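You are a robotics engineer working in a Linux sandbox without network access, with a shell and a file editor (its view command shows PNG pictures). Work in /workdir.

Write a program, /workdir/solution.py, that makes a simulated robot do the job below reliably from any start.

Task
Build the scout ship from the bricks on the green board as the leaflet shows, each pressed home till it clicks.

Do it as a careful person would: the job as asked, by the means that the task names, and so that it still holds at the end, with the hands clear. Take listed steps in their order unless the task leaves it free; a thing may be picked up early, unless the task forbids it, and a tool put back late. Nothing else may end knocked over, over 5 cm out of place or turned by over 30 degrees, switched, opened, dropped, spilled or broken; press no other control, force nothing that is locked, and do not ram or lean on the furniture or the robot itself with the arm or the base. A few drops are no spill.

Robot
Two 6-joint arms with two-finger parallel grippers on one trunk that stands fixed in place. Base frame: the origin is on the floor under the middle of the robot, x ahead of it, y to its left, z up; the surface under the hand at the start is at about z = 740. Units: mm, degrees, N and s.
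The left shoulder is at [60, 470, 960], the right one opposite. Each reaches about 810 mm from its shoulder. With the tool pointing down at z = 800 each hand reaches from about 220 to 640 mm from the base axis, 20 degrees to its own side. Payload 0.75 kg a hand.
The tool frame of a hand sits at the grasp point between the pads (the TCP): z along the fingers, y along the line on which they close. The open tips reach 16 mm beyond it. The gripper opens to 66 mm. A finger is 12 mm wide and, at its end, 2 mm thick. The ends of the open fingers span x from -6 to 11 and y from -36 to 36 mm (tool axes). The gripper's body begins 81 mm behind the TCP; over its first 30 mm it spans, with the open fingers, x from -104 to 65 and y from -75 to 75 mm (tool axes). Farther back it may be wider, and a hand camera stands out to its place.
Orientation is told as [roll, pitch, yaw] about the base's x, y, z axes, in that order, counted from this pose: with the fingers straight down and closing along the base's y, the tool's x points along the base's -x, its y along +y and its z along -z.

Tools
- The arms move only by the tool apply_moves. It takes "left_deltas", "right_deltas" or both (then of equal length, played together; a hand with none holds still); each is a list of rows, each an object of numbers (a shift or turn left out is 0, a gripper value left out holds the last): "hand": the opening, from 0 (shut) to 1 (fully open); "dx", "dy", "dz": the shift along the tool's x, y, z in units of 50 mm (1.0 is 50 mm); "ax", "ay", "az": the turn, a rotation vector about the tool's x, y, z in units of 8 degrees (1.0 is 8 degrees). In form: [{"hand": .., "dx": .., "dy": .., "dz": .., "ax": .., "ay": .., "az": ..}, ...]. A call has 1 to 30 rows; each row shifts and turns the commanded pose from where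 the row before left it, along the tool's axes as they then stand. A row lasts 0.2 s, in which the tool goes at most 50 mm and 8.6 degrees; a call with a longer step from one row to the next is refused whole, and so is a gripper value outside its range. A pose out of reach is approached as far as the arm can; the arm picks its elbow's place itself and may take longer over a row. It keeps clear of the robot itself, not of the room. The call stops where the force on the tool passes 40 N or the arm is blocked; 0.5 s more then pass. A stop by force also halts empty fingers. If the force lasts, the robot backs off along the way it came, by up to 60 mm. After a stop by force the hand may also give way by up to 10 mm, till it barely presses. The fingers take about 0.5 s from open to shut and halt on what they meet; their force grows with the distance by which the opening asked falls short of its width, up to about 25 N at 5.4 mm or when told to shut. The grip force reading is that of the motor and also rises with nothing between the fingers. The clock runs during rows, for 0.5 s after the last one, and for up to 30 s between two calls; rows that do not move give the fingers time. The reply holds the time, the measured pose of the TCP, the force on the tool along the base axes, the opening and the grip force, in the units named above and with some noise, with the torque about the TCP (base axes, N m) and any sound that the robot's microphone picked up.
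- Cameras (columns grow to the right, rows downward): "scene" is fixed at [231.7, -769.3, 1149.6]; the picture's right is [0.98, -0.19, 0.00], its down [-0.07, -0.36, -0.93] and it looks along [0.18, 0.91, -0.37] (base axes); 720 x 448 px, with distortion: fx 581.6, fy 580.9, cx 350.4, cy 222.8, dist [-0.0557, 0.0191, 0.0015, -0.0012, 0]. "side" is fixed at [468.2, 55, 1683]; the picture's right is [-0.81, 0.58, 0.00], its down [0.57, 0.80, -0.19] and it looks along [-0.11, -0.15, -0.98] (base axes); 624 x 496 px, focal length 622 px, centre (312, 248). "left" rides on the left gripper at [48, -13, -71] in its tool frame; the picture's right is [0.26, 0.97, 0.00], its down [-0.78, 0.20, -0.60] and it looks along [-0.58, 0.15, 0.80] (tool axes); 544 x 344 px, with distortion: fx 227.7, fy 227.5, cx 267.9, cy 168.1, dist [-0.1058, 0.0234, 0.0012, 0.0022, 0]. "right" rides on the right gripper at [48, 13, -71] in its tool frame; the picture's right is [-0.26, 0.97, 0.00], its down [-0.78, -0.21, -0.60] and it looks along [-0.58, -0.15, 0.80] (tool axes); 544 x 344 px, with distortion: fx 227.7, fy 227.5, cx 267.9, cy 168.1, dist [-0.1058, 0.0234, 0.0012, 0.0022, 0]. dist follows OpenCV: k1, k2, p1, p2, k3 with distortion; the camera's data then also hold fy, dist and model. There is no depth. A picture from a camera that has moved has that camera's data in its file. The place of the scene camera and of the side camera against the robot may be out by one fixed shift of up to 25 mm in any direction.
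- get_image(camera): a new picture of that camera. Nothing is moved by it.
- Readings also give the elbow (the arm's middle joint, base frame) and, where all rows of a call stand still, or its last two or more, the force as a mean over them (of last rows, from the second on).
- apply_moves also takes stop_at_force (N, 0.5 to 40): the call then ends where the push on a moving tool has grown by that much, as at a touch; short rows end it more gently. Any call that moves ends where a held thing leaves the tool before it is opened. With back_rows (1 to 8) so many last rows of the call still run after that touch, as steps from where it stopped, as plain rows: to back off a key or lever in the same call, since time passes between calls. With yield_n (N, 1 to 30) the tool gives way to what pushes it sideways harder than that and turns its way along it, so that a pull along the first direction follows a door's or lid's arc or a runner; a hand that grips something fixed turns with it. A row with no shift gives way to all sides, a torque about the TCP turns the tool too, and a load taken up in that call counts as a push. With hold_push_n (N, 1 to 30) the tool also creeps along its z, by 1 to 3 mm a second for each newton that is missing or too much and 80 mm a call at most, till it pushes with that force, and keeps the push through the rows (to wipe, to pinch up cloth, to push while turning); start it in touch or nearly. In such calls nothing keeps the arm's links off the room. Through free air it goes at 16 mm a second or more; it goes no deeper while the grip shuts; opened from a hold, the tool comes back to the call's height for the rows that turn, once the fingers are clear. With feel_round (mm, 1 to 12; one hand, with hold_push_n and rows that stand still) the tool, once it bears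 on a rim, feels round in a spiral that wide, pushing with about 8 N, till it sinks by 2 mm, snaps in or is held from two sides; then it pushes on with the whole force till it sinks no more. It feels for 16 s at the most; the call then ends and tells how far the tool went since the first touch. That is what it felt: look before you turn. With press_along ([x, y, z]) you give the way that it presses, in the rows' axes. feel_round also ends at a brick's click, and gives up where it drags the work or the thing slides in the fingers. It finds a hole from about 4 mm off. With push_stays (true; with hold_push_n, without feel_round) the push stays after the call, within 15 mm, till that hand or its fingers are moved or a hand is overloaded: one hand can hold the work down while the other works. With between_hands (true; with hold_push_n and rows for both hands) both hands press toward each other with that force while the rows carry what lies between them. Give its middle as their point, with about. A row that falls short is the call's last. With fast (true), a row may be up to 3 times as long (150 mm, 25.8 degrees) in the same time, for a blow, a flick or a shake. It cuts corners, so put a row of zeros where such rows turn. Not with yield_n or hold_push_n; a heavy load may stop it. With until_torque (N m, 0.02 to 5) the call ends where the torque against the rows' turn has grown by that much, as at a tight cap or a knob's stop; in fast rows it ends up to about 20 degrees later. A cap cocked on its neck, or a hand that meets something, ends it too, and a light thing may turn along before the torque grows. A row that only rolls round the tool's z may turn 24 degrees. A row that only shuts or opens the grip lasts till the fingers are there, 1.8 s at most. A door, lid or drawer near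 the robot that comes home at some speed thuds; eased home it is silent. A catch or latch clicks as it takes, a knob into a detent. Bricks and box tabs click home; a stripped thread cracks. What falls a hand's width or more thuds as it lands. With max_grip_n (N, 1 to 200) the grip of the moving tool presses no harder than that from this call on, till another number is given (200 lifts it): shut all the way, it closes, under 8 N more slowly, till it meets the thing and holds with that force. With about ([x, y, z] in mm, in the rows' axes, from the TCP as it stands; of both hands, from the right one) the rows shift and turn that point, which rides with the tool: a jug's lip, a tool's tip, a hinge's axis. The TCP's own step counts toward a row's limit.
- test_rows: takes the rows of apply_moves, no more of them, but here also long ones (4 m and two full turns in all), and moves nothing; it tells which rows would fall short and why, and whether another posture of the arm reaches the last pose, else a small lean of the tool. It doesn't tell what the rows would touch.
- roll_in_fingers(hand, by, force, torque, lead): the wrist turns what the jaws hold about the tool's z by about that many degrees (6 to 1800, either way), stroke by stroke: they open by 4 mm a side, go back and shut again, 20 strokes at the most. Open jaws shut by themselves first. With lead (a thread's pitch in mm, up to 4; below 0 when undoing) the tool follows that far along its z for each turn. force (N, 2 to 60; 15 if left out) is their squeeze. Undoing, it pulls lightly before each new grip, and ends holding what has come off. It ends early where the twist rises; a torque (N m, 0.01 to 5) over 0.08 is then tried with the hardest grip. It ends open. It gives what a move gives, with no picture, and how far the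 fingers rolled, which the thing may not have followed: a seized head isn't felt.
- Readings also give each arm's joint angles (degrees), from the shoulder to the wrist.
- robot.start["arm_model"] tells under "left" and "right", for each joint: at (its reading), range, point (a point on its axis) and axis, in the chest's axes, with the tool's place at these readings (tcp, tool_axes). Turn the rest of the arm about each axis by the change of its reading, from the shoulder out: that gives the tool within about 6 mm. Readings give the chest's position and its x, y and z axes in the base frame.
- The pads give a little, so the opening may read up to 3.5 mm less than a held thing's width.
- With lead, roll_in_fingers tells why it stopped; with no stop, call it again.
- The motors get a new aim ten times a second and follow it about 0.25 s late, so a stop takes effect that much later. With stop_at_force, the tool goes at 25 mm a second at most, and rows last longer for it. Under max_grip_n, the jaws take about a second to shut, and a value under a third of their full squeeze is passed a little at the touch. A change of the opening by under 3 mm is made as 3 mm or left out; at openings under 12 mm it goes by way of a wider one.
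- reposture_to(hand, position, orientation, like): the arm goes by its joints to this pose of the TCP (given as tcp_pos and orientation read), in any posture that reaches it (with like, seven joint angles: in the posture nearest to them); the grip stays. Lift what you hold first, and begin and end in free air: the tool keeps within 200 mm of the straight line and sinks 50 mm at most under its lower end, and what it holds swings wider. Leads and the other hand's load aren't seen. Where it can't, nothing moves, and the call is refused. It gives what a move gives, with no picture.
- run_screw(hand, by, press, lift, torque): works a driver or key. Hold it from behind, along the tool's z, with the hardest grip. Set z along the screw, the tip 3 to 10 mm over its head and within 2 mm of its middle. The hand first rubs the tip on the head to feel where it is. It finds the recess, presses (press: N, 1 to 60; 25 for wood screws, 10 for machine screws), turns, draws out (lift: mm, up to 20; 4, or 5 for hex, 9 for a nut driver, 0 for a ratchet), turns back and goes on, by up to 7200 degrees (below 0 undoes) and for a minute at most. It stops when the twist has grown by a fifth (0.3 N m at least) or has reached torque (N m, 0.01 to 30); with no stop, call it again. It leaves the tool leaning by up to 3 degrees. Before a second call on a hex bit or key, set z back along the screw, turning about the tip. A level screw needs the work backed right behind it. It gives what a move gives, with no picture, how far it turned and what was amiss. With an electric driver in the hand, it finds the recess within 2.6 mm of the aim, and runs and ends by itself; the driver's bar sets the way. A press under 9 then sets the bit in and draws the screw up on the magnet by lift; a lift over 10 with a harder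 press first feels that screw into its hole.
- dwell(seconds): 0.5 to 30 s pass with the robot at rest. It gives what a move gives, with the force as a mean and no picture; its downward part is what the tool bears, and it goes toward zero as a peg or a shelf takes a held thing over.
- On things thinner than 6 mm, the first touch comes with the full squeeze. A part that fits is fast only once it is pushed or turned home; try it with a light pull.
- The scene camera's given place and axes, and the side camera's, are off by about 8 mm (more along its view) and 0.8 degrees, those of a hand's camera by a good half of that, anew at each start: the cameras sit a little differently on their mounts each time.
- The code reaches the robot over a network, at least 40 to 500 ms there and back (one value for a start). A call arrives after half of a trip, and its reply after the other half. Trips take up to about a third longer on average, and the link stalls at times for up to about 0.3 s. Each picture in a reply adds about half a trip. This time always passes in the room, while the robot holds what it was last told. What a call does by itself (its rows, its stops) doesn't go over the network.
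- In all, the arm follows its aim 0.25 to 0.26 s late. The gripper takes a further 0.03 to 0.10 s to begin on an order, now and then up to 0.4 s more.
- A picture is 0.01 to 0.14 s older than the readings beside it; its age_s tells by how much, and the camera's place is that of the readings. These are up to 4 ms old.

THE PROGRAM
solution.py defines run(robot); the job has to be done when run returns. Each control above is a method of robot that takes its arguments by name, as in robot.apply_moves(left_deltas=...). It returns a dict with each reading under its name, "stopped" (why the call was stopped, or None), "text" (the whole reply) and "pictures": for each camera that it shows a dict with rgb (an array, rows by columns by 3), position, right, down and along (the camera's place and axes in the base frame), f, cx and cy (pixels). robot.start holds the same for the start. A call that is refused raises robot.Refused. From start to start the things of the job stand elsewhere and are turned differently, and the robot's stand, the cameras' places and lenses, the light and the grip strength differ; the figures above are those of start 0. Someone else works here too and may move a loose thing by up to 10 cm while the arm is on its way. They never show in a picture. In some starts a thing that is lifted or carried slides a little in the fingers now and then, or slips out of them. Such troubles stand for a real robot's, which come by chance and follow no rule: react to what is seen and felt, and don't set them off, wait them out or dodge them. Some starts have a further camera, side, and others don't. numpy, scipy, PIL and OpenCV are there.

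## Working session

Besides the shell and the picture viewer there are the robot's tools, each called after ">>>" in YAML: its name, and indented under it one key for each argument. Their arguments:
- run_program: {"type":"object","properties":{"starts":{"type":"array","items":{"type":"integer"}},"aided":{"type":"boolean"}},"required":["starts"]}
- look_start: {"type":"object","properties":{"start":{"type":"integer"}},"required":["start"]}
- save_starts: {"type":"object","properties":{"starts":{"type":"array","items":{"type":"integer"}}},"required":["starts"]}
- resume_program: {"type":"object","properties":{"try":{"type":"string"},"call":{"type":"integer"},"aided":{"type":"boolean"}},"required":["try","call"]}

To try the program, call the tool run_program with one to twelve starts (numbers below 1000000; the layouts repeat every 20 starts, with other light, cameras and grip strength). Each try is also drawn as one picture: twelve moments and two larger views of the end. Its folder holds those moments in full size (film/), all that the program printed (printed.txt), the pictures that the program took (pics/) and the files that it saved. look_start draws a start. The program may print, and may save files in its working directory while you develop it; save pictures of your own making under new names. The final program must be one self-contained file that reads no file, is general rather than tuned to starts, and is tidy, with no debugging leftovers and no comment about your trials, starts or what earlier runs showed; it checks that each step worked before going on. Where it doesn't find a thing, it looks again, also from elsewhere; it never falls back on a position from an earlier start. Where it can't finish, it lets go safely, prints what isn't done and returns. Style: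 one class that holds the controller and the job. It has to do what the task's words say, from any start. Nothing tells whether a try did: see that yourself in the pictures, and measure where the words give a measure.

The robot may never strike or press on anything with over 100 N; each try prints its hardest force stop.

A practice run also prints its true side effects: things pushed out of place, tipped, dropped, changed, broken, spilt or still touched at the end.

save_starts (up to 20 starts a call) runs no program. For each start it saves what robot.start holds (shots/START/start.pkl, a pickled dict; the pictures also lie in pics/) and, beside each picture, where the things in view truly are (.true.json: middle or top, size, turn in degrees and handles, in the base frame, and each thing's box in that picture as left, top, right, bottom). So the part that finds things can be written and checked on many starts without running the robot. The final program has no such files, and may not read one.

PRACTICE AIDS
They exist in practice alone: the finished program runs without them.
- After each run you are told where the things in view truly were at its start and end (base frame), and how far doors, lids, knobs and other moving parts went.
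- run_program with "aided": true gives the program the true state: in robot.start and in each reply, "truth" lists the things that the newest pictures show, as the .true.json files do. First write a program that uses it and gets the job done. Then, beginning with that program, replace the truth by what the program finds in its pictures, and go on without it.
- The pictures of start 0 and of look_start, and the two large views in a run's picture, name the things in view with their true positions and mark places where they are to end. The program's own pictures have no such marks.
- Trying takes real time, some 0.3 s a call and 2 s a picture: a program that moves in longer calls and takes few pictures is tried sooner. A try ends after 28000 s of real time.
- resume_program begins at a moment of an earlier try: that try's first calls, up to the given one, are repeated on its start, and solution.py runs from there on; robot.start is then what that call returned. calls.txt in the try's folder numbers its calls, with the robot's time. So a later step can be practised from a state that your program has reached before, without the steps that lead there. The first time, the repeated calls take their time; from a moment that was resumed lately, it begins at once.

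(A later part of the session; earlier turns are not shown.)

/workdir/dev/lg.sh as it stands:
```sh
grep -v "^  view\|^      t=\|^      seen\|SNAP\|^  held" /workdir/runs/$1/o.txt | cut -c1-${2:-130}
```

```bash
cd /workdir; sed -n 1,430p src/f_job.py
```

```text
# ---------------------------------------------------------------- the job

# The leaflet's steps: colour, kind, place on the plate, layer and the way the brick faces.
STEPS = [("white", "2x4", -16, 0, 0, 0), ("yellow", "2x2", 8, 0, 0, 0), ("orange", "slope", 24, 0, 0, 0),
         ("blue", "slope", -16, 16, 0, 90), ("blue", "slope", -16, -16, 0, -90), ("white", "2x3", -20, 0, 1, 0),
         ("black", "slope", 0, 0, 1, 0), ("red", "slope", -24, 0, 2, 0)]
KINDS = {"white": ("2x3", "2x4"), "yellow": ("2x2",), "purple": ("2x2",), "orange": ("slope",), "blue": ("slope",),
         "black": ("slope",), "red": ("slope",)}
PARKED = {"left": frame(DOWN, (300, 400, 1000)), "right": frame(DOWN, (300, -400, 1000))}
FRICTION = np.array([.15, .9, .25, .15, .25, .15])
SAG = np.array([0, 1.25, .3, 0, .05, 0])
STIFFNESS = np.array([50., 300, 250, 115, 115, 60])
SEEKING = ((0, 0), (.7, .6), (-.7, -.6), (0, 0), (-.8, .7), (.8, -.7), (0, 0), (1.4, 0), (-1.4, 0))
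SEEKING_BACKED = ((-.6, 0), (-.8, .7), (-.8, -.7), (-.6, 0), (-1.6, 0), (.5, 0), (-.3, 0), (-.8, -1.3), (-.8, 1.3))
PRESSING = {4: 30, 6: 35, 8: 39}
COARSE, FINE = (25, 16, 10, 6, 4, 3, 2, 2), (9, 6, 4, 3, 2, 2)


def make_part(number):
    """A step of the leaflet; its brick is backed if it lies against an earlier one of its layer."""
    colour, kind, x, y, layer, heading = STEPS[number]
    backed = any(earlier[4] == layer for earlier in STEPS[:number])
    return Record(colour=colour, shape=SHAPES[kind], seat=frame(about_z(heading), (x, y, layer * HEIGHT)), backed=backed,
                  studs=2 * round(SHAPES[kind].half[0] / 4), places=cycle(SEEKING_BACKED if backed else SEEKING))


class ShipBuilder:
    """Moves the arms, keeps track of what lies where, and builds. A step that goes amiss raises RuntimeError."""

    def __init__(self, robot):
        self.robot, self.now = robot, robot.start
        self.troubles = (RuntimeError, ValueError, robot.Refused)
        self.belief = new_belief()
        self.aim = {hand: self.joints(hand) for hand in HANDS}
        self.sag = {hand: SAG.copy() for hand in HANDS}
        self.mat, self.views_taken = {}, dict.fromkeys(HANDS, 0)
        self.loose, self.built, self.held = [], [], None
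        self.active, self.last_seen, self.missing = HANDS[0], None, None
        self.clicks, self.searches, self.adrift, self.plate_lost = 0, 0, False, False

    # ------------------------------------------------------------ readings

    def hear(self, reply):
        self.now = {**self.now, **reply}
        self.clicks += any(line.startswith("heard") and "click" in line for line in reply["text"].splitlines())

    def joints(self, hand):
        roll, pitch, yaw = self.now[hand + "_orientation"]
        return backward(hand, frame(about_z(yaw) @ about_y(pitch) @ about_x(roll) @ DOWN, self.now[hand + "_tcp_pos"]))

    def tool(self, hand):
        return tool_pose(self.belief.mean, hand, self.joints(hand))

    def opening(self, hand):
        return self.now[hand + "_grip_width"]

    def reach(self, hand, pose):
        return joints_for(self.belief.mean, hand, pose)

    def slab(self, name):
        return slab_pose(self.belief.mean, name)

    def on_plate(self, point):
        return box_distance(carry(inverse(self.slab("plate")), point), PLATE_HALF) < 3

    def room(self, but=None):
        boxes = [brick_box(part.shape, self.slab("plate") @ part.seat) for part in self.built]
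        if "plate" in self.belief.known:
            boxes.append(Record(pose=self.slab("plate"), half=np.r_[PLATE_HALF, STUD_HEIGHT], rounding=0.))
        for brick in self.loose:
            if brick is not but and brick.pose is not None:
                boxes.append(brick_box(brick.shape, brick.pose))
            elif brick is not but:
                boxes.append(Record(pose=shifted(*brick.centre), half=np.array([1., 1., 0.]) * (
                    9 if brick.colour == "white" else 3), rounding=10.))
        board = self.slab("board") if "board" in self.belief.known else frame(about_z(-90), (450, 0, BOARD_TOP))
        return Record(board=board, boxes=boxes)

    # ------------------------------------------------------------ motion

    def send(self, hand, aims, grip=None, **options):
        """Plays these motor aims, one a row."""
        poses = [forward(hand, joints) for joints in [self.aim[hand]] + in_steps(hand, [self.aim[hand]] + aims, 49, 8.5)]
        rows = [dict(zip(("dx", "dy", "dz", "ax", "ay", "az"), (step_between(a, b) / np.repeat([50, 8], 3)).tolist()))
                for a, b in zip(poses, poses[1:])]
        if grip is not None:
            rows[0]["hand"] = min(grip / FULL_OPENING, 1.)
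        for first in range(0, len(rows), 30):
            self.hear(self.robot.apply_moves(**{hand + "_deltas": rows[first:first + 30]}, **options))
            if self.now["stopped"]:
                self.aim[hand], self.adrift = self.joints(hand), True
                return False
        self.aim[hand] = aims[-1]
        return True

    def drive(self, hand, goals, pace=40., grip=None, free=True):
        """Takes the joints through these angles, with each motor's aim leading by its sag and friction."""
        here, aims = self.joints(hand), []
        lag = here - self.aim[hand]
        for joints in in_steps(hand, [here] + goals, pace):
            moving = np.abs(joints - here) > .03
            lag = np.where(moving, self.sag[hand] - FRICTION * np.sign(joints - here), lag)
            aims.append(joints - lag)
            here = joints
        if not self.send(hand, aims, grip):
            raise RuntimeError(f"the {hand} hand was stopped on its way")
        if free:
            self.sag[hand] += (.4 if pace > 10 else .2) * moving * np.clip(self.joints(hand) - goals[-1], -1, 1)

    def anchor(self, hand):
        """Gives the arm, in free air, an absolute aim that keeps it where it is."""
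        aim = self.joints(hand) - self.sag[hand]
        pose = forward(hand, aim)
        yaw, pitch, roll = Rotation.from_matrix(pose[:3, :3] @ DOWN).as_euler("ZYX", degrees=True).tolist()
        self.hear(self.robot.reposture_to(hand=hand, position=pose[:3, 3].tolist(), orientation=[roll, pitch, yaw],
                                          like=self.now[hand + "_joint angles"]))
        self.aim[hand], self.adrift = aim, False

    def raised(self, hand, joints, height):
        """A posture with the tool at least this high, drawn toward the shoulder if need be."""
        pose = forward(hand, joints)
        rise = max(height - pose[2, 3], 0)
        inward = unit((SHOULDER[hand] - pose[:3, 3]) * [1, 1, 0])
        options = [backward(hand, shifted(*rise * (UP + share * inward)) @ pose) for share in (0, .3, .6, 1)]
        return next((option for option in options if strain(option) < np.inf), joints)

    def travel(self, hand, goal, grip=None):
        """Takes the hand from one free posture to another, as high as it needs to clear everything."""
        if goal is None:
            raise RuntimeError(f"the {hand} hand can't reach")
        room, here = self.room(), self.joints(hand)
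        opening = max(self.opening(hand), grip or 0)

        def leeway(path):
            poses = [tool_pose(self.belief.mean, hand, joints) for joints in path]
            gap = hand_clearance(room, poses, opening)
            if self.held is None or self.held.hand != hand:
                return gap
            load = carry(self.held.pose, self.held.shape.points[::2])
            return min(gap, clearance(room, np.array([carry(pose, load) for pose in poses])).min())

        needed = min(20, leeway([here]) - 1, leeway([goal]) - 1)
        for height in (0, 798, 812, 835, 870, 920, 980):
            stops = [self.raised(hand, here, height), self.raised(hand, goal, height), goal]
            stops = [b for a, b in zip([here] + stops, stops) if np.abs(b - a).max() > .01] or [goal]
            if leeway(in_steps(hand, [here] + stops, 12)) >= needed:
                return self.drive(hand, stops, grip=grip)
        raise RuntimeError(f"the {hand} hand has no free way")

    def park(self, hand):
        if np.linalg.norm(self.tool(hand)[:3, 3] - PARKED[hand][:3, 3]) > 40:
            self.travel(hand, backward(hand, PARKED[hand]))

    def use(self, hand):
        self.park(HANDS[hand == "left"])
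        self.active = hand

    def go(self, hand, pose, pace=15., free=True):
        """A short straight move of the tool."""
        goal = self.reach(hand, pose)
        if goal is None:
            raise RuntimeError(f"the {hand} hand can't reach")
        self.drive(hand, [goal], pace, free=free)

    def back_off(self, hand):
        self.go(hand, self.tool(hand) @ shifted(z=-24), 8, not self.adrift)
        if self.adrift:
            self.anchor(hand)

    def settle(self, hand, pose, within, tries):
        """Moves the tool to a pose till it is there within so many mm sideways and a few in height."""
        for _ in range(tries):
            miss = carry(self.tool(hand), PAD) - carry(pose, PAD)
            if np.hypot(*miss[:2]) < within and abs(miss[2]) < 2.5:
                return
            self.go(hand, pose, 5)

    def bend_for(self, hand, force):
        """How far the motors' aims have to lead for the fingertips to push with this force."""
        joints = self.joints(hand)
        tips = np.array([carry(forward(hand, joints + .01 * step), PAD) for step in np.vstack([np.zeros(6), np.eye(6)])])
        levers = (tips[1:] - tips[0]) / np.radians(.01) / 1000
        return np.degrees(levers @ force / STIFFNESS)

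    def set_fingers(self, hand, width, **options):
        self.hear(self.robot.apply_moves(**{hand + "_deltas": [{"hand": min(width / FULL_OPENING, 1.)}]}, **options))

    # ------------------------------------------------------------ looking

    def picture(self, hand):
        self.hear(self.robot.get_image(camera=hand))
        return make_view(self.now["pictures"][hand], hand, self.joints(hand), self.opening(hand))

    def prepare(self, view):
        balance(view, self.mat[view.hand])
        view.hidden = view.fingers = finger_mask(view, self.belief.mount[view.hand])
        return view

    def mount(self, hand):
        return self.belief.mount[hand] @ moved(self.belief.mean[PART[hand]][9:15])

    def look(self, hand, nudged=False):
        """Takes a picture, and corrects by it where the hand, the board, the plate and the loose bricks are."""
        return self.digest(self.prepare(self.picture(hand)), nudged)

    def digest(self, view, nudged=False):
        belief, hand = self.belief, view.hand
        self.views_taken[hand] += 1
        age(belief, view)
        view.handful = view.fingers.copy()
        if self.held is not None and self.held.hand == hand:
            cover(view.handful, view, carry(inverse(self.mount(hand)) @ self.held.pose, self.held.shape.hull), 5)
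        view.hidden = self.masked(view)
        unmoved = belief.mean[PART["plate"]].copy()
        if nudged:
            belief.mean[PART["plate"]] += plate_shift(belief, view, self.built)
            belief.spread[PART["plate"], PART["plate"]] += np.eye(3)
            view.hidden = self.masked(view)
        names = [name for name in ("board", "plate") if name in belief.known]
        while names:
            before = belief.mean, belief.spread
            view.fits = absorb(belief, view, names, COARSE if self.views_taken[hand] < 5 else FINE, self.built)
            worst = min(names, key=lambda name: (view.fits[name].hits + 4) / (view.fits[name].free + 4))
            if view.fits[worst].hits + 4 > .45 * view.fits[worst].free:
                break
            belief.mean, belief.spread = before
            names.remove(worst)
        view.fitting = [name for name in names if view.fits[name].hits > 30]
        if nudged and "plate" not in view.fitting:
            belief.mean[PART["plate"]] = unmoved
        view.pose, view.hidden = camera_pose(belief, view), self.masked(view)
        view.on_mat, view.on_plate = np.zeros((2, *view.bright.shape), np.float32)
        view.plate_bright = 0
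        paint_slab(view.on_mat, view, inverse(view.pose) @ self.slab("board"), MAT_HALF - 1)
        if "plate" in belief.known:
            paint_slab(view.on_plate, view, inverse(view.pose) @ self.slab("plate"), PLATE_HALF + 3)
            view.on_mat *= 1 - view.on_plate
            bare = view.bright[(view.on_plate > view.hidden) & (view.green < .15)]
            view.plate_bright = np.median(bare) + .25 if len(bare) else 0
            self.note_bricks(view)
        return view

    def masked(self, view):
        """The parts of a picture that the fingers, the held brick and the ship cover."""
        mask, to_camera = view.handful.copy(), inverse(camera_pose(self.belief, view))
        for part in self.built:
            points = carry(to_camera @ self.slab("plate") @ part.seat, part.shape.hull)
            if points[:, 2].min() > 20:
                cover(mask, view, points, 4)
        return mask

    def note_bricks(self, view):
        """Adds the bricks that a picture shows to the list, and strikes those that have gone."""
        board, eye = inverse(self.slab("board")), view.pose[:3, 3]
        shown = []
        for colour in KINDS:
            for centre in colour_blobs(view, colour):
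                distance, place = np.linalg.norm(centre - eye), carry(board, centre)
                if distance > 400 or place[1] > BOARD_HALF[1] + 15 or centre[0] < 185 or abs(place[0]) > 380:
                    continue
                if colour in COLOURLESS and colour != self.missing and self.on_plate(centre):
                    continue
                near = [brick for brick in self.loose if brick.colour == colour and not any(brick is b for b in shown)
                        and np.linalg.norm((brick.centre - centre)[:2]) < 8 + max(distance, brick.distance) / 20]
                brick = min(near, key=lambda b: np.linalg.norm(b.centre - centre), default=None)
                if brick is None:
                    brick = Record(colour=colour, centre=centre, distance=distance, shape=None, pose=None,
                                   seen_by=set(), count=0)
                    self.loose.append(brick)
                elif brick.pose is None and distance < brick.distance:
                    brick.centre, brick.distance = centre, distance
                brick.count += 1
                shown.append(brick)
        self.loose = [brick for brick in self.loose if any(brick is b for b in shown) or not in_plain_view(
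            view, brick.centre, max(.9 * brick.distance, 200))]

    def viewpoint(self, hand, target, height, unlike=(), ahead=(25, 0, 55, 90)):
        """A posture near the present one that shows a point from this height, from another side than these views."""
        room, here, options = self.room(), self.joints(hand), []
        outward = unit((target - SHOULDER[hand]) * [1, 1, 0])
        for heading, (rank, offset), lean in product(range(0, 360, 15), enumerate(ahead), (0, 15, 30)):
            axes = turn(lean * np.cross(outward, UP)) @ about_z(heading) @ DOWN
            pose = frame(axes, target - axes @ [-offset, 0, height])
            joints = self.reach(hand, pose)
            cost = strain(joints)
            if cost < np.inf:
                eye = (pose @ MOUNT[hand])[:3, 3]
                apart = min((angle_between(eye - target, view.pose[:3, 3] - target) for view in unlike), default=90)
                cost += 10 * rank + lean + .08 * np.abs(joints - here).max() + 4 * max(42 - apart, 0)
                options.append((cost, joints, pose))
        for _, joints, pose in sorted(options, key=lambda option: option[0]):
            if hand_clearance(room, [pose], FULL_OPENING) > 12:
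                return joints
        raise RuntimeError(f"the {hand} hand has no place to look from")

    def look_at(self, hand, target, height, unlike=(), nudged=False):
        self.use(hand)
        self.travel(hand, self.viewpoint(hand, target, height, unlike), None if self.held else FULL_OPENING)
        return self.look(hand, nudged)

    @staticmethod
    def nearer_hand(point):
        return HANDS[int(point[1] < 0)]

    def locate_board(self):
        """Finds the cameras' mounts and the board from high above, looking from elsewhere till all is found."""
        views = []
        for x, y in ((280, 130), (330, 260), (370, 40), (250, 20)):
            for hand, side in zip(HANDS, (1, -1)):
                self.use(hand)
                self.travel(hand, backward(hand, frame(DOWN, (x, side * y, 1030))), FULL_OPENING)
                view = self.picture(hand)
                mat, share = mat_colour(view.rgb)
                balance(view, mat)
                mount = fit_mount(view) if share > .03 else None
                if mount is not None:
                    self.mat[hand], self.belief.mount[hand] = mat, mount
                    views.append(self.prepare(view))
            if len(self.mat) == len(HANDS):
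                score, place = find_board(self.belief, views)
                set_slab(self.belief, "board", place, (15, 15, 4))
                if score > .65 and any(["board" in self.digest(view).fitting for view in views]):
                    return
        raise RuntimeError("the green board wasn't found")

    def locate_plate(self):
        """Finds the plate on the board, anew if it has been moved, and turned the way that its ship shows."""
        former = self.belief.mean[PART["plate"]][2]
        for x, y in ((0, -40), (-110, -20), (110, -20), (0, 30), (0, -110)):
            self.belief.known.discard("plate")
            target, views = carry(self.slab("board"), np.array([x, y, 0])), []
            for _ in range(2):
                views.append(self.look_at(self.nearer_hand(target), target, 150, views))
            score, (x, y, heading) = find_plate(self.belief, views)
            if score < .35:
                continue
            for half_turns in np.round((former - heading) / 180) + np.arange(2 if self.built else 1):
                set_slab(self.belief, "plate", (x, y, heading + 180 * half_turns), (8, 8, 5))
                view = self.look_at(self.active, self.slab("plate")[:3, 3], 90, nudged=True)
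                if "plate" in view.fitting and (not self.built or self.showing(view, self.built) > .5):
                    self.plate_lost = False
                    return
        raise RuntimeError("the plate wasn't found")

    def get_bearings(self):
        """Finds the board and the plate, and learns how the arms stray from their readings."""
        for hand in HANDS:
            self.anchor(hand)
        self.locate_board()
        self.locate_plate()
        self.last_seen = self.slab("plate")[:3, 3]
        for hand in (self.active, HANDS[self.active == "left"]):
            views = []
            for _ in range(3):
                views.append(self.look_at(hand, self.slab("plate")[:3, 3], 90, views))

    def showing(self, view, parts):
        """The share of these parts' visible tops and slopes that has the right colour in a picture."""
        plate, shares = inverse(view.pose) @ self.slab("plate"), []
        for part in parts:
            points = carry(part.seat, part.shape.skin)
            pixels = project(view, carry(plate, points))[None]
            free = unblocked(points, inverse(plate)[:3, 3], self.built) & (sample(view.handful, pixels, 1)[0] < .1)
            shares += list(sample(evidence(view, part.colour, 0), pixels)[0][free] > 0)
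        return np.mean(shares) if len(shares) > 5 else 0

    def survey(self, height=150):
        for x in (-220, 0, 200):
            target = carry(self.slab("board"), np.array([x, -50, 0]))
            target[0] = max(target[0], 280)
            self.look_at(self.nearer_hand(target), target, height)

    def sightings(self, views, colour, centre, radius):
        return [make_sighting(view, view.pose, colour, centre, radius) for view in views]

    def fit(self, brick, views):
        """Sets a loose brick's kind and pose from close pictures; returns by how much these beat the next best."""
        radius = max(SHAPES[kind].radius for kind in KINDS[brick.colour])
        centre = crossing(self.sightings(views, brick.colour, brick.centre, radius + 8), brick.centre[2])
        if centre is None:
            return None
        sightings = [s for s in self.sightings(views, brick.colour, centre, radius + 10) if s.free.sum() > 500]
        rim = box_distance(carry(inverse(self.slab("board")), centre), BOARD_HALF)
        levels = [level for level, near in ((TABLE_TOP, rim > -8), (BOARD_TOP, rim < radius),
                                            (LEVEL["plate"] + STUD_HEIGHT, self.on_plate(centre))) if near]
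        may_lean = -8 < rim < radius + 4 or box_clearance(self.room(brick), centre) < radius + 4
        fits = sorted((Record(shape=SHAPES[kind], **vars(fit)) for kind in KINDS[brick.colour]
                       for fit in fit_brick(SHAPES[kind], sightings, centre, levels, may_lean)), key=lambda f: -f.score)
        best = fits[0]
        if best.score < .25 * 4 * best.shape.half.prod():
            return None
        brick.shape, brick.pose, brick.flat, brick.centre = best.shape, best.pose, best.flat, carry(best.pose, MIDDLE)
        brick.distance, brick.score = 150, best.score
        return best.score - max((fit.score for fit in fits if fit.shape is not best.shape
                                 or turn_between(best.shape, best.pose, fit.pose) > 20), default=0)

    def inspect(self, brick, hand):
        """Looks at a brick from several sides till its pose is plain; False if no brick is there."""
        views = []
        while len(views) < 4:
            views.append(self.look_at(hand, brick.centre, 50, views))
            if not any(brick is other for other in self.loose):
                return False
            if len(views) > 1:
                lead = self.fit(brick, views)
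                if lead is None or lead > 18:
                    break
        if lead is None:
            self.loose = [other for other in self.loose if other is not brick]
            return False
        brick.seen_by.add(hand)
        for other in self.loose:
            if other is not brick and other.pose is None and np.linalg.norm(other.centre - brick.centre) < 50:
                self.fit(other, views)
        return True

    def search(self, colour, around):
        """Looks over the board and the table round it, from a point outward, till a brick of this colour shows."""
        known = [brick for brick in self.loose if brick.colour == colour]
        board = self.slab("board")
        targets = [carry(board, np.array([x, y, 0.])) for x in range(-260, 261, 130) for y in (-140, -45, 50)]
        targets = [np.maximum(target, [270, -np.inf, 0]) for target in [around] + targets]
        self.searches, self.missing = self.searches + 1, colour
        for target in sorted(targets, key=lambda target: np.linalg.norm(target - around)):
            views = []
            for _ in range(2 if target is targets[0] or self.searches % 2 == 0 else 1):
                views.append(self.look_at(self.nearer_hand(target), target, 110, views))
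            if any(b.colour == colour and not any(b is k for k in known) for b in self.loose):
                return
```

```bash
cd /workdir; sed -n 431,860p src/f_job.py
```

```text
    def find(self, part):
        """A closely inspected loose brick for this part of the ship."""
        seat = self.seat(part)[:3, 3]
        for _ in range(14):
            likely = [brick for brick in self.loose if brick.colour == part.colour
                      and (brick.shape is part.shape or not brick.seen_by)]
            if not likely:
                self.search(part.colour, self.last_seen)
                continue
            brick = min(likely, key=lambda b: np.linalg.norm(b.centre - seat) + 400 / b.count
                        + 300 * (b.shape is not part.shape) + 500 * (b.shape is not None and b.shape is not part.shape))
            self.last_seen = brick.centre
            hand = min(HANDS, key=lambda h: max(np.linalg.norm((brick.centre - SHOULDER[h])[:2]) - 590, 0) * 10
                       + np.linalg.norm(seat - SHOULDER[h]))
            if (brick.seen_by or self.inspect(brick, hand)) and brick.shape is part.shape:
                return brick
        raise RuntimeError(f"no {part.colour} brick of the right kind was found")

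    # ------------------------------------------------------------ planning

    def effort(self, hand, pose):
        """The strain of working at a pose and of coming to it from above and along the fingers."""
        return max(strain(self.reach(hand, p)) for p in (pose, shifted(z=30) @ pose, pose @ shifted(z=-30)))

    def picking(self, hand, room, pose, grip):
        """The cost of taking a brick that lies at this pose, and the opening to come in with."""
        cost = self.effort(hand, pose @ grip.pose)
        if cost == np.inf:
            return cost, None
        way = [pose @ grip.pose @ shifted(z=-back) for back in (0, 5, 11, 19, 30)]
        return min((cost + 14 - spare + crowding(hand_clearance(room, way, grip.width + spare)), grip.width + spare)
                   for spare in (14, 10, 6))

    def seat_grips(self, part, room):
        """The grips, by either hand, with which a brick can be brought to its seat."""
        grips = []
        for hand, grip in product(HANDS, upright_grips(part.shape)):
            pose = self.seat(part) @ grip.pose
            cost = grip.cost + self.effort(hand, pose)
            if cost < np.inf:
                gap = min(hand_clearance(room, [pose], grip.width + spare) for spare in (2, 9))
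                grips.append(Record(**{**vars(grip), "hand": hand, "cost": cost + crowding(gap + .5)}))
        return [grip for grip in grips if grip.cost < np.inf]

    def building_grip(self, shape, pose, grips, room, seen_by=HANDS):
        """The best of these grips for a brick that stands upright at this pose, or None."""
        best = None
        for grip, angle in product(sorted(grips, key=lambda grip: grip.cost), shape.alike):
            cost = grip.cost + 10 * (grip.hand not in seen_by)
            if best is None or cost < best.cost:
                turned = pose @ frame(about_z(angle))
                more, opening = self.picking(grip.hand, room, turned, grip)
                if cost + more < (np.inf if best is None else best.cost):
                    best = Record(**{**vars(grip), "cost": cost + more, "opening": opening, "brick_pose": turned})
        return best

    def set_down_plan(self, hand, shape, in_hand, origin, grips, room):
        """Where and how to put a brick down so that it is nearer to being built in with these grips, or None."""
        spots, gaps = free_spots(room)

        def span(side):
            return np.linalg.norm((spots - SHOULDER[side])[:, :2], axis=1)

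        builder = min(grips, key=lambda grip: grip.cost).hand if grips else hand
        costs = (.05 * np.linalg.norm(spots - origin, axis=1) + 1.5 * np.maximum(42 - gaps, 0)
                 + 8 * (spots[:, 2] < BOARD_TOP) + sum(.3 * np.maximum(np.abs(span(side) - 470) - 70, 0)
                                                       for side in (hand, builder)))
        chosen = []
        for index in np.argsort(costs):
            if len(chosen) < 6 and all(np.linalg.norm(spots[index] - spots[other]) > 30 for other in chosen):
                chosen.append(index)
        options, roll = [], self.joints(hand)[5]
        for release, index, heading in product(releases(shape, in_hand)[:6], chosen, range(0, 360, 20)):
            place = frame(about_z(heading), spots[index])
            joints = self.reach(hand, place @ release.tool)
            cost = release.cost + costs[index] + strain(joints)
            if cost < np.inf:
                askew = abs(place[:3, 0] @ unit((spots[index] - SHOULDER[hand]) * [1, 1, 0]))
                options.append(Record(tool=place @ release.tool, rest=place @ release.rest, upright=release.upright,
                                      cost=cost + .01 * abs(joints[5] - roll) + 30 * askew * (not release.upright)))
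        best = None
        for option in sorted(options, key=lambda option: option.cost)[:120]:
            if best is not None and option.cost > best.cost - 5:
                break
            way = [option.tool @ shifted(z=-back) for back in (0, 10, 20, 30)]
            option.cost += self.effort(hand, option.tool) + crowding(hand_clearance(room, way, FULL_OPENING / 2) + 2)
            if option.upright and option.cost < np.inf:
                onward = self.building_grip(shape, option.rest, grips, room)
                option.cost += 100 if onward is None else .3 * onward.cost
            if option.cost < (np.inf if best is None else best.cost):
                best = option
        return best

    def righting_grip(self, brick, grips, room, rolls):
        """The best grip for putting a brick down again, upright and in reach of these grips, or None."""
        options = []
        for grip in any_grips(brick.shape, brick.pose, rolls):
            in_hand, ways = squared(inverse(grip.pose), grip.closing), None
            for hand in HANDS:
                cost, opening = self.picking(hand, room, brick.pose, grip)
                if cost < np.inf and (ways := ways or releases(brick.shape, in_hand)):
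                    cost += grip.cost + 10 * (hand not in brick.seen_by)
                    options.append((cost + ways[0].cost, in_hand, Record(
                        **{**vars(grip), "cost": cost}, hand=hand, opening=opening, brick_pose=brick.pose)))
        best = None
        for least, in_hand, grip in sorted(options, key=lambda option: option[0])[:8]:
            if best is None or least < best.cost - 30:
                plan = self.set_down_plan(grip.hand, brick.shape, in_hand, brick.centre, grips, room)
                grip.cost += np.inf if plan is None else plan.cost
                if grip.cost < (np.inf if best is None else best.cost):
                    best = grip
        return best

    # ------------------------------------------------------------ handling a brick

    def take(self, brick, grip):
        """Grips a brick and lifts it."""
        hand, pose = grip.hand, grip.brick_pose
        self.use(hand)
        self.travel(hand, self.reach(hand, pose @ grip.pose @ shifted(z=-30)), grip.opening)
        self.go(hand, pose @ grip.pose @ shifted(z=-17), 7)
        sighting = self.sightings([self.look(hand)], brick.colour, brick.centre, brick.shape.radius + 10)[0]
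        prior = (resting(brick.shape, pose, carry(pose, brick.shape.hull)[:, 2].min()) if brick.flat
                 else (pose, np.diag(np.repeat([1., 1.], 3) ** -2.)))
        pose = refine(brick.shape, [sighting], pose, prior)
        brick.seen_by = set()
        if likeness(brick.shape, sighting, inverse(sighting.camera) @ pose) < .4 * brick.score - 40:
            brick.pose = None
            raise RuntimeError(f"the {brick.colour} brick isn't where it was")
        self.close_on(brick, pose, grip)

    def close_on(self, brick, pose, grip):
        """Shuts the fingers on a brick that lies at this pose, once they are at the right depth, and lifts it."""
        hand, goal, short = grip.hand, pose @ grip.pose, 1.3
        self.settle(hand, goal @ shifted(z=-12), 1.2, 3)
        for retries in range(4, -1, -1):
            self.go(hand, goal @ shifted(z=-short - 3.5), 4)
            self.go(hand, goal @ shifted(z=-short), 3)
            for gripping in (False, True):
                if gripping:
                    self.set_fingers(hand, 0, max_grip_n=4)
                miss = carry(inverse(goal) @ self.tool(hand), PAD) - PAD
                amiss = retries and not (-1.8 < miss[2] < 1.2 and np.hypot(*miss[:2]) < 2.5 + gripping)
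                if amiss:
                    break
            if not amiss:
                break
            if gripping:
                self.set_fingers(hand, grip.opening)
            short += .6 * np.clip(miss[2], -2.5, 2.5)
        in_hand = inverse(self.tool(hand)) @ pose
        self.set_fingers(hand, 0, max_grip_n=200)
        if abs(self.opening(hand) + .8 - grip.width) > 1.3:
            self.set_fingers(hand, grip.opening)
            raise RuntimeError(f"the fingers didn't close squarely on the {brick.colour} brick")
        self.loose = [other for other in self.loose if other is not brick]
        self.held = Record(hand=hand, colour=brick.colour, shape=brick.shape, width=grip.width,
                           pose=squared(in_hand, grip.closing))
        self.held.expected = self.held.pose
        self.go(hand, shifted(z=30) @ self.tool(hand), 10)
        self.check_grip(self.look(hand))

    def check_grip(self, view):
        """Measures how the brick sits between the fingers."""
        held = self.held
        if self.opening(held.hand) < held.width - 4:
            raise RuntimeError(f"the {held.colour} brick slipped out of the fingers")
        held.pose, held.score = fit_held(held.shape, view, self.mount(held.hand), held.expected)

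    def let_go(self):
        """Opens the fingers, rocks them free if studs block them, and draws back; returns the loose brick."""
        held, hand = self.held, self.held.hand
        pose = self.tool(hand) @ held.pose
        self.held, self.last_seen = None, carry(pose, MIDDLE)
        brick = Record(colour=held.colour, centre=self.last_seen, distance=150, shape=held.shape, pose=None,
                       seen_by=set(), count=5)
        self.loose.append(brick)
        self.set_fingers(hand, held.width + 9)
        pads = self.tool(hand) @ shifted(*PAD)
        for rock in (7, -7) * 5:
            if self.opening(hand) < held.width + 3:
                self.go(hand, shifted(z=5) @ pads @ frame(about_y(rock)) @ shifted(*-PAD), 3, False)
        self.back_off(hand)
        return brick

    def set_down(self, part):
        """Puts the held brick on a free spot, as upright as it can."""
        held, hand = self.held, self.held.hand
        for _ in range(3):
            room = self.room()
            plan = self.set_down_plan(hand, held.shape, held.pose, self.tool(hand)[:3, 3], self.seat_grips(part, room), room)
            if plan is None:
                raise RuntimeError(f"there is no place to put the {held.colour} brick")
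            before = held.pose
            self.travel(hand, self.reach(hand, shifted(z=30) @ plan.tool))
            self.check_grip(self.look(hand))
            if box_clearance(self.room(), carry(plan.rest, MIDDLE)) > 20 and turn_between(held.shape, before, held.pose) < 8:
                break
        foot = [carry(plan.tool @ pose, held.shape.hull)[:, 2].min() for pose in (before, held.pose)]
        for height, pace in ((12, 8), (4, 4), (0, 3)):
            self.go(hand, shifted(z=height + max(foot[0] - foot[1], 0)) @ plan.tool, pace, height > 0)
        self.let_go()

    # ------------------------------------------------------------ building

    def seat(self, part):
        return self.slab("plate") @ part.seat

    def look_at_ship(self, hand):
        view = self.look(hand, True)
        if "plate" not in view.fitting:
            self.plate_lost = True
            raise RuntimeError("the plate isn't where it was")
        return view

    def over_seat(self, part, x, y, z):
        """The tool's pose that holds the brick so far from its seat."""
        return self.seat(part) @ shifted(x, y, z) @ inverse(self.held.pose)

    def off_seat(self, part):
        return (inverse(self.seat(part)) @ self.tool(self.held.hand) @ self.held.pose)[:3, 3]

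    def tips_over_studs(self, part, tool):
        """How far the fingertips of a tool at this pose are above the studs round a seat."""
        return carry(inverse(self.seat(part)) @ tool, finger_points(0, 1, (0,)))[:, 2].min() - STUD_HEIGHT

    def hover(self, part):
        """Brings the held brick over its seat, a little short of the neighbour behind it."""
        hand, aside = self.held.hand, 2.5 * part.backed
        for height in (30, 14):
            goal = self.over_seat(part, aside, 0, height)
            home = self.over_seat(part, 0, 0, 0)
            if (self.effort(hand, home) == np.inf or hand_clearance(self.room(), [home], self.held.width + 2) < -1.5
                    or self.tips_over_studs(part, home) < .8):
                raise RuntimeError(f"the {part.colour} brick can't be built in as it sits in the fingers")
            if height == 30:
                self.travel(hand, self.reach(hand, goal))
            else:
                self.go(hand, goal, 6)
            self.check_grip(self.look_at_ship(hand))
        self.go(hand, self.over_seat(part, aside, 0, 6), 4)
        if self.off_seat(part)[2] > 9.5:
            raise RuntimeError(f"something is in the {part.colour} brick's way")

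    def land(self, part):
        """Lowers the held brick onto the studs, and learns from the touch how deep it sits in the fingers."""
        held, hand = self.held, self.held.hand
        for depth in (.7, 2.7, 4.7):
            self.go(hand, self.over_seat(part, 1.5 * part.backed, 0, -depth), 2, False)
            if self.off_seat(part)[2] > 1.5 - depth and self.now[hand + "_contact_force"][2] > 3:
                break
        sight = unit(carry(held.pose, MIDDLE) - self.mount(hand)[:3, 3])
        slip = np.clip((STUD_HEIGHT - self.off_seat(part)[2]) / (self.tool(hand)[2, :3] @ sight), -4, 4)
        held.pose = shifted(*slip * sight * [1, 0, 1]) @ held.pose

    def slide(self, part, place, lead):
        """Slides the held brick over the studs to a place near its seat, by a sideways push that grows till it moves."""
        hand = self.held.hand
        outward = unit((self.tool(hand)[:3, 3] - SHOULDER[hand]) * [1, 1, 0])
        axes, force = np.array([outward, np.cross(UP, outward)]), np.zeros(2)
        aim = self.reach(hand, self.over_seat(part, *place, STUD_HEIGHT)) + lead
        for _ in range(15):
            miss = axes @ self.seat(part)[:3, :2] @ (place - self.off_seat(part)[:2])
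            if not .3 < np.linalg.norm(miss) < 6 or self.off_seat(part)[2] < .9:
                break
            force = np.where(force * miss < 0, .3 * force, force) + [.9, .4] * miss / max(np.linalg.norm(miss), .6)
            if np.abs(force / [9, 4]).max() > 1 or not self.send(hand, [aim + self.bend_for(hand, force @ axes)]):
                break
        return aim

    def push(self, hand, aim, most, room):
        """Bears straight down from this aim, harder and harder, and eases off.

        It ends at a click, at so many N, or when the fingertips have used up their room; returns how far they sank.
        """
        clicks, level, force = self.clicks, carry(self.tool(hand), PAD)[2], 10
        for _ in range(11):
            if not self.send(hand, [aim + self.bend_for(hand, -share * force * UP) for share in (.9, 1, 1)]):
                return np.inf
            sunk, load = level - carry(self.tool(hand), PAD)[2], self.now[hand + "_contact_force"][2]
            if self.clicks > clicks or load > most - 1.5 or sunk > room:
                break
            force += min(most - load, 7 if load < 17 else 4 if load < 35 else 20)
        self.send(hand, [aim + self.bend_for(hand, -.4 * force * UP), aim])
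        return sunk

    def seek(self, part):
        """Feels for the studs with the held brick, pressing at a few places, till it clicks or sinks."""
        hand, clicks = self.held.hand, self.clicks
        self.land(part)
        lead = (self.aim[hand] - self.reach(hand, self.over_seat(part, *self.off_seat(part)[:2], STUD_HEIGHT))
                + self.bend_for(hand, max(self.now[hand + "_contact_force"][2] - 6, 0) * UP))
        for place in islice(part.places, 3):
            for _ in range(3):
                aim = self.slide(part, np.array(place), lead)
                if np.linalg.norm(self.off_seat(part)[:2]) < 2.5:
                    break
                self.look_at_ship(hand)
            if np.linalg.norm(self.off_seat(part)[:2]) > 3:
                raise RuntimeError(f"the {part.colour} brick doesn't get over its seat")
            room = min(self.tips_over_studs(part, self.tool(hand)) - 1, 3.2)
            if self.push(hand, aim, PRESSING[part.studs], room) > min(room, 2) or self.clicks > clicks:
                return
            self.look_at_ship(hand)

    def press(self, part, hand, grip):
        """Presses on the studs of a brick that lies on its seat."""
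        pose = pressing_pose(part.shape, grip)
        self.set_fingers(hand, 6)
        self.go(hand, self.seat(part) @ shifted(z=7) @ pose, 5)
        self.settle(hand, self.seat(part) @ shifted(z=5) @ pose, 1.2, 3)
        self.go(hand, self.seat(part) @ pose, 2, False)
        self.push(hand, self.aim[hand], 55, 3.5)
        self.back_off(hand)

    def build_in(self, part, grip):
        """Clicks the held brick home on its seat and lets go; returns False if it holds the brick again instead."""
        self.hover(part)
        clicks = self.clicks
        try:
            self.seek(part)
        except RuntimeError as trouble:
            print(f"{part.colour} brick: {trouble}")
        astray = self.off_seat(part) * [1, 1, 0]
        brick = self.let_go()
        if self.clicks == clicks and np.linalg.norm(astray) < 3:
            self.look_at_ship(grip.hand)
            self.press(part, grip.hand, grip.pose)
        if self.clicks == clicks:
            self.set_fingers(grip.hand, grip.width + 9)
            self.look_at_ship(grip.hand)
            self.close_on(brick, self.seat(part) @ shifted(*astray + STUD_HEIGHT * UP), grip)
            return False
        self.loose = [other for other in self.loose if other is not brick]
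        self.built.append(part)
        self.missing = None
        return True

    def check_seated(self, part):
        """Makes sure by a picture that the brick that has clicked sits on its seat."""
        views = [self.look_at_ship(self.active)]
        while self.showing(views[-1], [part]) < .5:
            if len(views) > 3:
                self.built.pop()
                raise RuntimeError("it isn't on its seat")
            views.append(self.look_at(self.active, self.seat(part)[:3, 3], 60, views, True))

    def fetch(self, part):
        """Takes up a brick for this part; returns the grip if the brick can be built in with it, else None."""
        while True:
            brick = self.find(part)
            room = self.room(brick)
            grips = self.seat_grips(part, room)
            if not grips:
                for other in self.loose:
                    if other is not brick and self.on_plate(other.centre):
                        self.inspect(other, self.nearer_hand(other.centre))
                raise RuntimeError(f"no hand reaches the {part.colour} brick's seat")
            grip = None
            if brick.flat and tilt_of(brick.pose) < 10:
                grip = self.building_grip(part.shape, brick.pose, grips, room, brick.seen_by)
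            direct = grip is not None
            for rolls in ((0,), (8, -8, 16, -16)):
                grip = grip or self.righting_grip(brick, grips, room, rolls)
            if grip is None:
                brick.seen_by = set()
                raise RuntimeError("it can't be gripped where it lies")
            if grip.hand in brick.seen_by:
                self.take(brick, grip)
                return grip if direct else None
            if not self.inspect(brick, grip.hand):
                raise RuntimeError("it isn't where it was")

    def add(self, part):
        """Builds one brick in, starting over wherever something goes amiss."""
        for _ in range(12):
            try:
                if self.plate_lost:
                    self.locate_plate()
                if self.held is not None:
                    self.set_down(part)
                if not any(part is other for other in self.built):
                    grip = self.fetch(part)
                    if grip is None or not any(self.build_in(part, grip) for _ in range(3)):
                        continue
                return self.check_seated(part)
            except self.troubles as trouble:
                print(f"{part.colour} brick: {trouble}")
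                self.recover()
        raise RuntimeError(f"the {part.colour} brick could not be built in")

    def recover(self):
        """Gets the working hand clear after a step that went amiss."""
        hand = self.active
        if self.held is not None and self.opening(hand) < self.held.width - 4:
            self.held, self.last_seen = None, self.tool(hand)[:3, 3] * [1, 1, 0] + BOARD_TOP * UP
        joints = self.joints(hand)
        self.send(hand, [joints - self.sag[hand], self.raised(hand, joints, 815) - self.sag[hand]])
        self.anchor(hand)

    def finish(self, part):
        """Puts down what is still held and takes the hands clear."""
        for _ in range(4):
            try:
                if self.held is not None:
                    self.set_down(part)
                for hand in HANDS:
                    self.park(hand)
                return
            except self.troubles as trouble:
                print(trouble)
                self.recover()

    def build(self):
        parts = [make_part(number) for number in range(len(STEPS))]
        try:
            self.get_bearings()
            self.survey()
            for part in parts:
                self.add(part)
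        except self.troubles as trouble:
            print(trouble)
        self.finish(parts[min(len(self.built), len(parts) - 1)])
        left_out = ", ".join(part.colour for part in parts[len(self.built):])
        print(f"Not done: these bricks are not built in: {left_out}." if left_out else "The scout ship is built.")


def run(robot):
    ShipBuilder(robot).build()
```

```bash
cd /workdir; ls runs/026_start22 | grep -v '^[vs][0-9]' ; dev/lg.sh 026_start22 150 | awk '/===== orange/{f=1} f' | head -80
```

```text
calls.txt
film
film.png
o.txt
pics
printed.txt
solution.py
===== orange [24.  0.  0.] t=338
  fit orange [421.89 -50.72 753.07] (113, 142, True, 0, 126)
TAKE t=349 orange right cost 19 open 30 tooltilt 0 q [ 49.  54.  59.  -1.  68. 105.] want [ -6.05   0.   -18.7    0.01   0.   180.  ]
    close goal z 750.93
    fingers 0 15.5 z 750.84
    fingers 0 14.7 z 750.85
  grip 56 32 [-0.45  0.26  0.14] 14.7
SET_DOWN t=365
  grip 57 31 [-0.08 -0.05 -0.05] 14.7
LET_GO t=371
    fingers 25 24.6 z 742.76
  fit orange [316.07  -0.97 744.94] (66, 154, True, 0, 160)
TAKE t=385 orange left cost 18 open 30 tooltilt 8 q [-61.  56.  59.  -2.  73. 143.] want [ -6.07   0.   -21.08   0.     8.     0.  ]
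    close goal z 745.33
    fingers 0 15.5 z 745.13
    fingers 0 14.7 z 745.21
  grip 61 29 [-0.18 -0.26 -0.88] 14.7
HOVER t=399
  grip 62 32 [-0.36  0.46 -0.31] 14.7
  grip 63 31 [-0.44  0.36 -0.87] 14.7
LAND t=409
  landed [ 1.28 -0.82  1.7 ] inhand [-0.13 -0.21] [-1.3, 1.9, 4.4]
  slid t=418 [-0.6  0. ] [-0.35 -0.24  1.88] [4.3, -2.4, 8.3]
  pushed t=426 2.2 [-0.29 -0.25 -0.32 -0.1  -0.41 -0.19] clicks 2
LET_GO t=426
    fingers 25 24.6 z 753.61
PRESS t=428
    fingers 6 5.5 z 777.38
    t=443 ['stopped in row 2 (left hand): the force on the tool passed its limit at 44 N (the readings are from after the stop); the commanded pose is
  pushed t=443 inf [ 0.9  -0.33  2.27] clicks 2
    fingers 25 24.4 z 798.26
    close goal z 758.14
    fingers 0 15.5 z 757.22
    fingers 0 14.7 z 757.21
  grip 66 27 [ 0.32  0.14 -0.2 ] 14.7
HOVER t=459
PRINT orange brick: the plate isn't where it was
RECOVER t=460
LOCATE_PLATE t=463
    t=515 ['heard: thud, thud']
PRINT orange brick: the plate wasn't found
RECOVER t=519
LOCATE_PLATE t=522
PRINT orange brick: the plate wasn't found
RECOVER t=585
LOCATE_PLATE t=588
PRINT orange brick: the plate wasn't found
RECOVER t=639
LOCATE_PLATE t=641
PRINT orange brick: the plate wasn't found
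RECOVER t=700
LOCATE_PLATE t=702
PRINT orange brick: the plate wasn't found
RECOVER t=761
LOCATE_PLATE t=764
PRINT orange brick: the plate wasn't found
RECOVER t=822
LOCATE_PLATE t=824
PRINT orange brick: the plate wasn't found
RECOVER t=883
LOCATE_PLATE t=885
PRINT orange brick: the plate wasn't found
RECOVER t=943
LOCATE_PLATE t=945
PRINT orange brick: the plate wasn't found
RECOVER t=1003
LOCATE_PLATE t=1006
PRINT orange brick: the plate wasn't found
RECOVER t=1065
PRINT the orange brick could not be built in
SET_DOWN t=1068
  grip 208 30 [-1.44 -0.03 -0.81] 14.7
LET_GO t=1075
    fingers 25 24.6 z 744.33
PRINT Not done: these bricks are not built in: orange, blue, blue, white, black, red.
```

```bash
cd /workdir; cat dev/ov.py dev/lo.py dev/sh.py dev/blob.py dev/base.py dev/px.py dev/ld.py
```

```text
"""ov.py run ids... : logged views with the believed held brick (magenta), ship (cyan) and plate studs (yellow)"""
import sys,glob,pickle; sys.path.insert(0,'dev')
from grid import *
for n in sorted(glob.glob('src/*.py')): exec(compile(open(n).read(),n,'exec'))
np.set_printoptions(precision=2,suppress=True,linewidth=220)
def parts(): return [Record(colour=c, shape=SHAPES[k], seat=frame(about_z(h), (x, y, l * HEIGHT))) for c,k,x,y,l,h in STEPS]
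def load(run,i):
    d=pickle.load(open(glob.glob(f'runs/{run}')[0]+f'/v{int(i):03d}.pkl','rb')); v=Record(**d); v.rgb=v.rgb.astype(np.float32)
    balance(v,v.mat); v.hidden=v.fingers=finger_mask(v,v.mount)
    v.on_mat,v.on_plate=np.zeros((2,*v.bright.shape),np.float32)
    paint_slab(v.on_mat,v,inverse(v.pose)@slab_pose(v.mean,'board'),MAT_HALF-1); paint_slab(v.on_plate,v,inverse(v.pose)@slab_pose(v.mean,'plate'),PLATE_HALF+3); v.on_mat*=1-v.on_plate
    return v
BOX=(185,55,355,195)
def canvas(v,k=3,box=BOX): return up(v.rgb.astype(np.uint8)[box[1]:box[3],box[0]:box[2],::-1],k).copy()
def dots(im,v,pts,col,k=3,box=BOX,r=1):
    for p in project(v,pts): cv2.circle(im,tuple(np.round(np.clip((p-box[:2]+.5)*k-.5,-999,9999)).astype(int)),r,col,-1)
def brick(im,v,shape,seen,col,**k):
    e=brick_edges(shape,inverse(seen)[:3,3],True); dots(im,v,carry(seen,np.vstack([e.points,np.c_[shape.studs,np.full(len(shape.studs),11.3)]])),col,**k)
if __name__=='__main__':
    ims=[]
    for i in sys.argv[2:]:
        v=load(sys.argv[1],i); im=canvas(v); C=inverse(v.pose)@slab_pose(v.mean,'plate')
        if v.held: brick(im,v,SHAPES[v.held[1]],inverse(v.mount)@v.held[2],(255,0,255))
        for p in parts()[:v.built]: brick(im,v,p.shape,C@p.seat,(255,255,0))
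        dots(im,v,carry(C,np.array([[x,y,1.7] for x in range(-36,37,8) for y in range(-28,29,8)])),(0,255,255))
        cv2.putText(im,str(i),(4,16),0,.6,(0,255,255),2); ims.append(im)
    cv2.imwrite('view/a.png',grid(ims,3 if len(ims)!=4 else 2))
"""lo.py run:id ... : views (central part, enlarged) with the fitted loose bricks drawn"""
import sys; sys.path.insert(0,'dev')
from ov import *
ims=[]; box=(120,20,400,230); k=1.8
for a in sys.argv[1:]:
    run,i=a.split(':'); v=load(run,i); im=canvas(v,k,box)
    for c,ce,p in v.loose:
        q=carry(inverse(v.pose),ce)
        if q[2]>10:
            pp=tuple(np.clip((project(v,q)-box[:2])*k,-999,9999).astype(int)); cv2.putText(im,c[:3],pp,0,.45,(255,0,255),1)
            if p is not None:
                for kind in KINDS[c][-1:] if c!='white' else KINDS[c]: brick(im,v,SHAPES[kind],inverse(v.pose)@p,(255,0,255),k=k,box=box)
    C=inverse(v.pose)@slab_pose(v.mean,'plate')
    for p in parts()[:v.built]: brick(im,v,p.shape,C@p.seat,(255,255,0),k=k,box=box)
    dots(im,v,carry(C,plate_edges(np.zeros(3)).points),(0,255,255),k=k,box=box)
    if v.held: brick(im,v,SHAPES[v.held[1]],inverse(v.mount)@v.held[2],(0,0,255),k=k,box=box)
    cv2.putText(im,a[4:],(4,16),0,.6,(0,255,255),2); ims.append(im)
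cv2.imwrite('view/a.png',grid(ims,3))
"""showing() for the newest part in the first view after each click"""
import sys; sys.path.insert(0,'dev')
from ov import *
for run in sys.argv[1:]:
  for d in sorted(glob.glob('runs/'+run)):
    last=0; out=[]
    for f in sorted(glob.glob(d+'/v*.pkl')):
        b=pickle.load(open(f,'rb'))['built']
        if b>last:
            last=b; v=load(d[5:],f[-7:-4]); v.handful=v.fingers
            s=ShipBuilder.__new__(ShipBuilder); s.belief=Record(mean=v.mean); s.built=parts()[:b]
            out.append(f"{f[-7:-4]}:{s.showing(v,s.built[-1:]):.2f}/{s.showing(v,s.built):.2f}")
    print(d[5:],*out)
"""blob.py run ids: whole views with the known loose bricks ringed"""
import sys; sys.path.insert(0,'dev')
from ov import *
ims=[]
for a in sys.argv[1:]:
    run,i=a.split(':'); v=load(run,i); im=canvas(v,1.4,(0,0,544,344)) if 0 else cv2.resize(v.rgb.astype(np.uint8)[...,::-1],None,fx=1.4,fy=1.4)
    for c,ce,_ in v.loose:
        q=carry(inverse(v.pose),ce)
        if q[2]>10:
            p=tuple(np.clip(project(v,q)*1.4,-999,9999).astype(int)); cv2.circle(im,p,16,(255,0,255),1); cv2.putText(im,c[:3],(p[0]+14,p[1]),0,.45,(255,255,255),1)
    cv2.putText(im,a,(4,16),0,.6,(0,255,255),2); ims.append(im)
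cv2.imwrite('view/a.png',grid(ims,2))
import numpy as np, cv2, pickle, time
from scipy.spatial.transform import Rotation as Rot
R0=np.diag([-1.,1.,-1.])
def rpy2R(o): return Rot.from_euler('xyz',o,degrees=True).as_matrix()@R0
def R2rpy(R): return Rot.from_matrix(R@R0).as_euler('xyz',degrees=True)
def rv(v): return Rot.from_rotvec(np.radians(v)).as_matrix()
def lg(R): return np.degrees(Rot.from_matrix(R).as_rotvec())
class Bot:
    def __init__(s,robot):
        s.r=robot; s.last=robot.start; s.log=[]
        s.cmd={h:s.pose(h) for h in('left','right')}
    def pose(s,h): return np.array(s.last[h+'_tcp_pos'],float),rpy2R(s.last[h+'_orientation'])
    def rows(s,h,p,R,step=30,astep=7,hand=None):
        p0,Ra=s.cmd[h]; w=lg(Ra.T@R)
        n=int(max(1,np.ceil(np.linalg.norm(p-p0)/step),np.ceil(np.linalg.norm(w)/astep)))
        out=[]; Rc=Ra
        for i in range(n):
            d=Rc.T@(p-p0)/n/50; a=w/n/8
            row=dict(dx=float(d[0]),dy=float(d[1]),dz=float(d[2]),ax=float(a[0]),ay=float(a[1]),az=float(a[2]))
            if hand is not None: row['hand']=hand
            out.append(row); Rc=Rc@rv(w/n)
        return out
    def go(s,h,p,R,step=30,astep=7,hand=None,still=0,**k):
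        p=np.array(p,float)
        rows=s.rows(h,p,R,step,astep,hand)+[dict(dx=0.)]*still
        for i in range(0,len(rows),30):
            s.last=s.r.apply_moves(**{h+'_deltas':rows[i:i+30]},**k)
            if s.last['stopped']: print('STOP',s.last['stopped']); break
        s.cmd[h]=(p,R)
        q,Q=s.pose(h)
        print(h,'t',s.last['t'],'cmd',p.round(1),R2rpy(R).round(1),'err',(q-p).round(1),lg(Q@R.T).round(1),'F',s.last[h+'_contact_force'],'w',s.last[h+'_grip_width'],'J',s.last[h+'_joint angles'],list(s.last.get('pictures',{})))
    def pic(s,c):
        r=s.r.get_image(camera=c); return r
import sys; sys.path.insert(0,'dev')
from ov import *
def at(run,i,pts):
    v=load(run,i); print(run,i,'mat',v.mat)
    for name,x,y in pts:
        x=int(x%504/1.8+120); y=int(y%378/1.8+20); sl=np.s_[y-1:y+2,x-1:x+2]
        print(f'   {name:10s}',v.rgb[sl].mean((0,1)).round(),np.array([v.red[sl].mean(),v.blue[sl].mean(),v.bright[sl].mean()]))
at('026_start21',20,[('brick',770,188),('table sh',690,165),('table',760,240),('mat',700,60)])
at('026_start27',69,[('brick',270,555),('table sh',215,515),('table',200,470),('mat',300,640)])
at('026_start27',68,[('brick',1290,240),('table sh',1310,195),('mat',1300,310)])
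at('026_start36',104,[('brick',1275,570),('brick2',1330,578),('table sh',1200,505),('table sh2',1080,450),('table',1280,650),('mat',1480,540),('mat sh',1280,400)])
at('026_start36',103,[('brick',745,615),('brick2',745,568),('table sh',750,510),('table',680,600)])
import sys,glob,pickle,time; sys.path.insert(0,'dev')
from grid import *
for n in sorted(glob.glob('src/[a-d]_*.py')): exec(compile(open(n).read(),n,'exec'))
np.set_printoptions(precision=2,suppress=True,linewidth=220)
def replay(f,verbose=False):
    D=pickle.load(open(f,'rb')); A=[e for e in D['log'] if e['tag']=='pic']; B=new_belief(); V=[]
    for e in A: v=make_view(e['pic'],e['h'],e['q'],e['w']); v.e=e; V.append(v)
    for h in HANDS:
        W=[v for v in V if v.hand==h]; mat,share=mat_colour(W[0].rgb)
        for v in W: balance(v,mat)
        B.mount[h]=fit_mount(W[:2])
        for v in W: v.hidden=finger_mask(v,B.mount[h])
    R=[v for v in V if v.hand=='right'][:5]
    s,p=find_board(B,R); set_slab(B,'board',p,(15,15,4))
    s2,p2=find_plate(B,R[2:]); set_slab(B,'plate',p2,(8,8,5))
    if verbose: print(f,s,np.array(p),s2,np.array(p2))
    n={h:0 for h in HANDS}
    for v in V:
        n[v.hand]+=1; age(B,v); before=camera_pose(B,v)
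        ft=absorb(B,v,['board','plate'] if n[v.hand]>2 else ['board'],(25,16,10,6,4,3,2,2) if n[v.hand]<5 else(6,4,3,2,2))
        v.pose=camera_pose(B,v); v.mean=B.mean.copy(); v.mount=B.mount[v.hand]
        if verbose: print(v.hand[0],v.e['what'][:12],{k:(int(t.hits),int(t.free)) for k,t in ft.items()},step_between(before,v.pose),B.mean[42:],B.mean[PART[v.hand]][15:])
    return D,B,V
```

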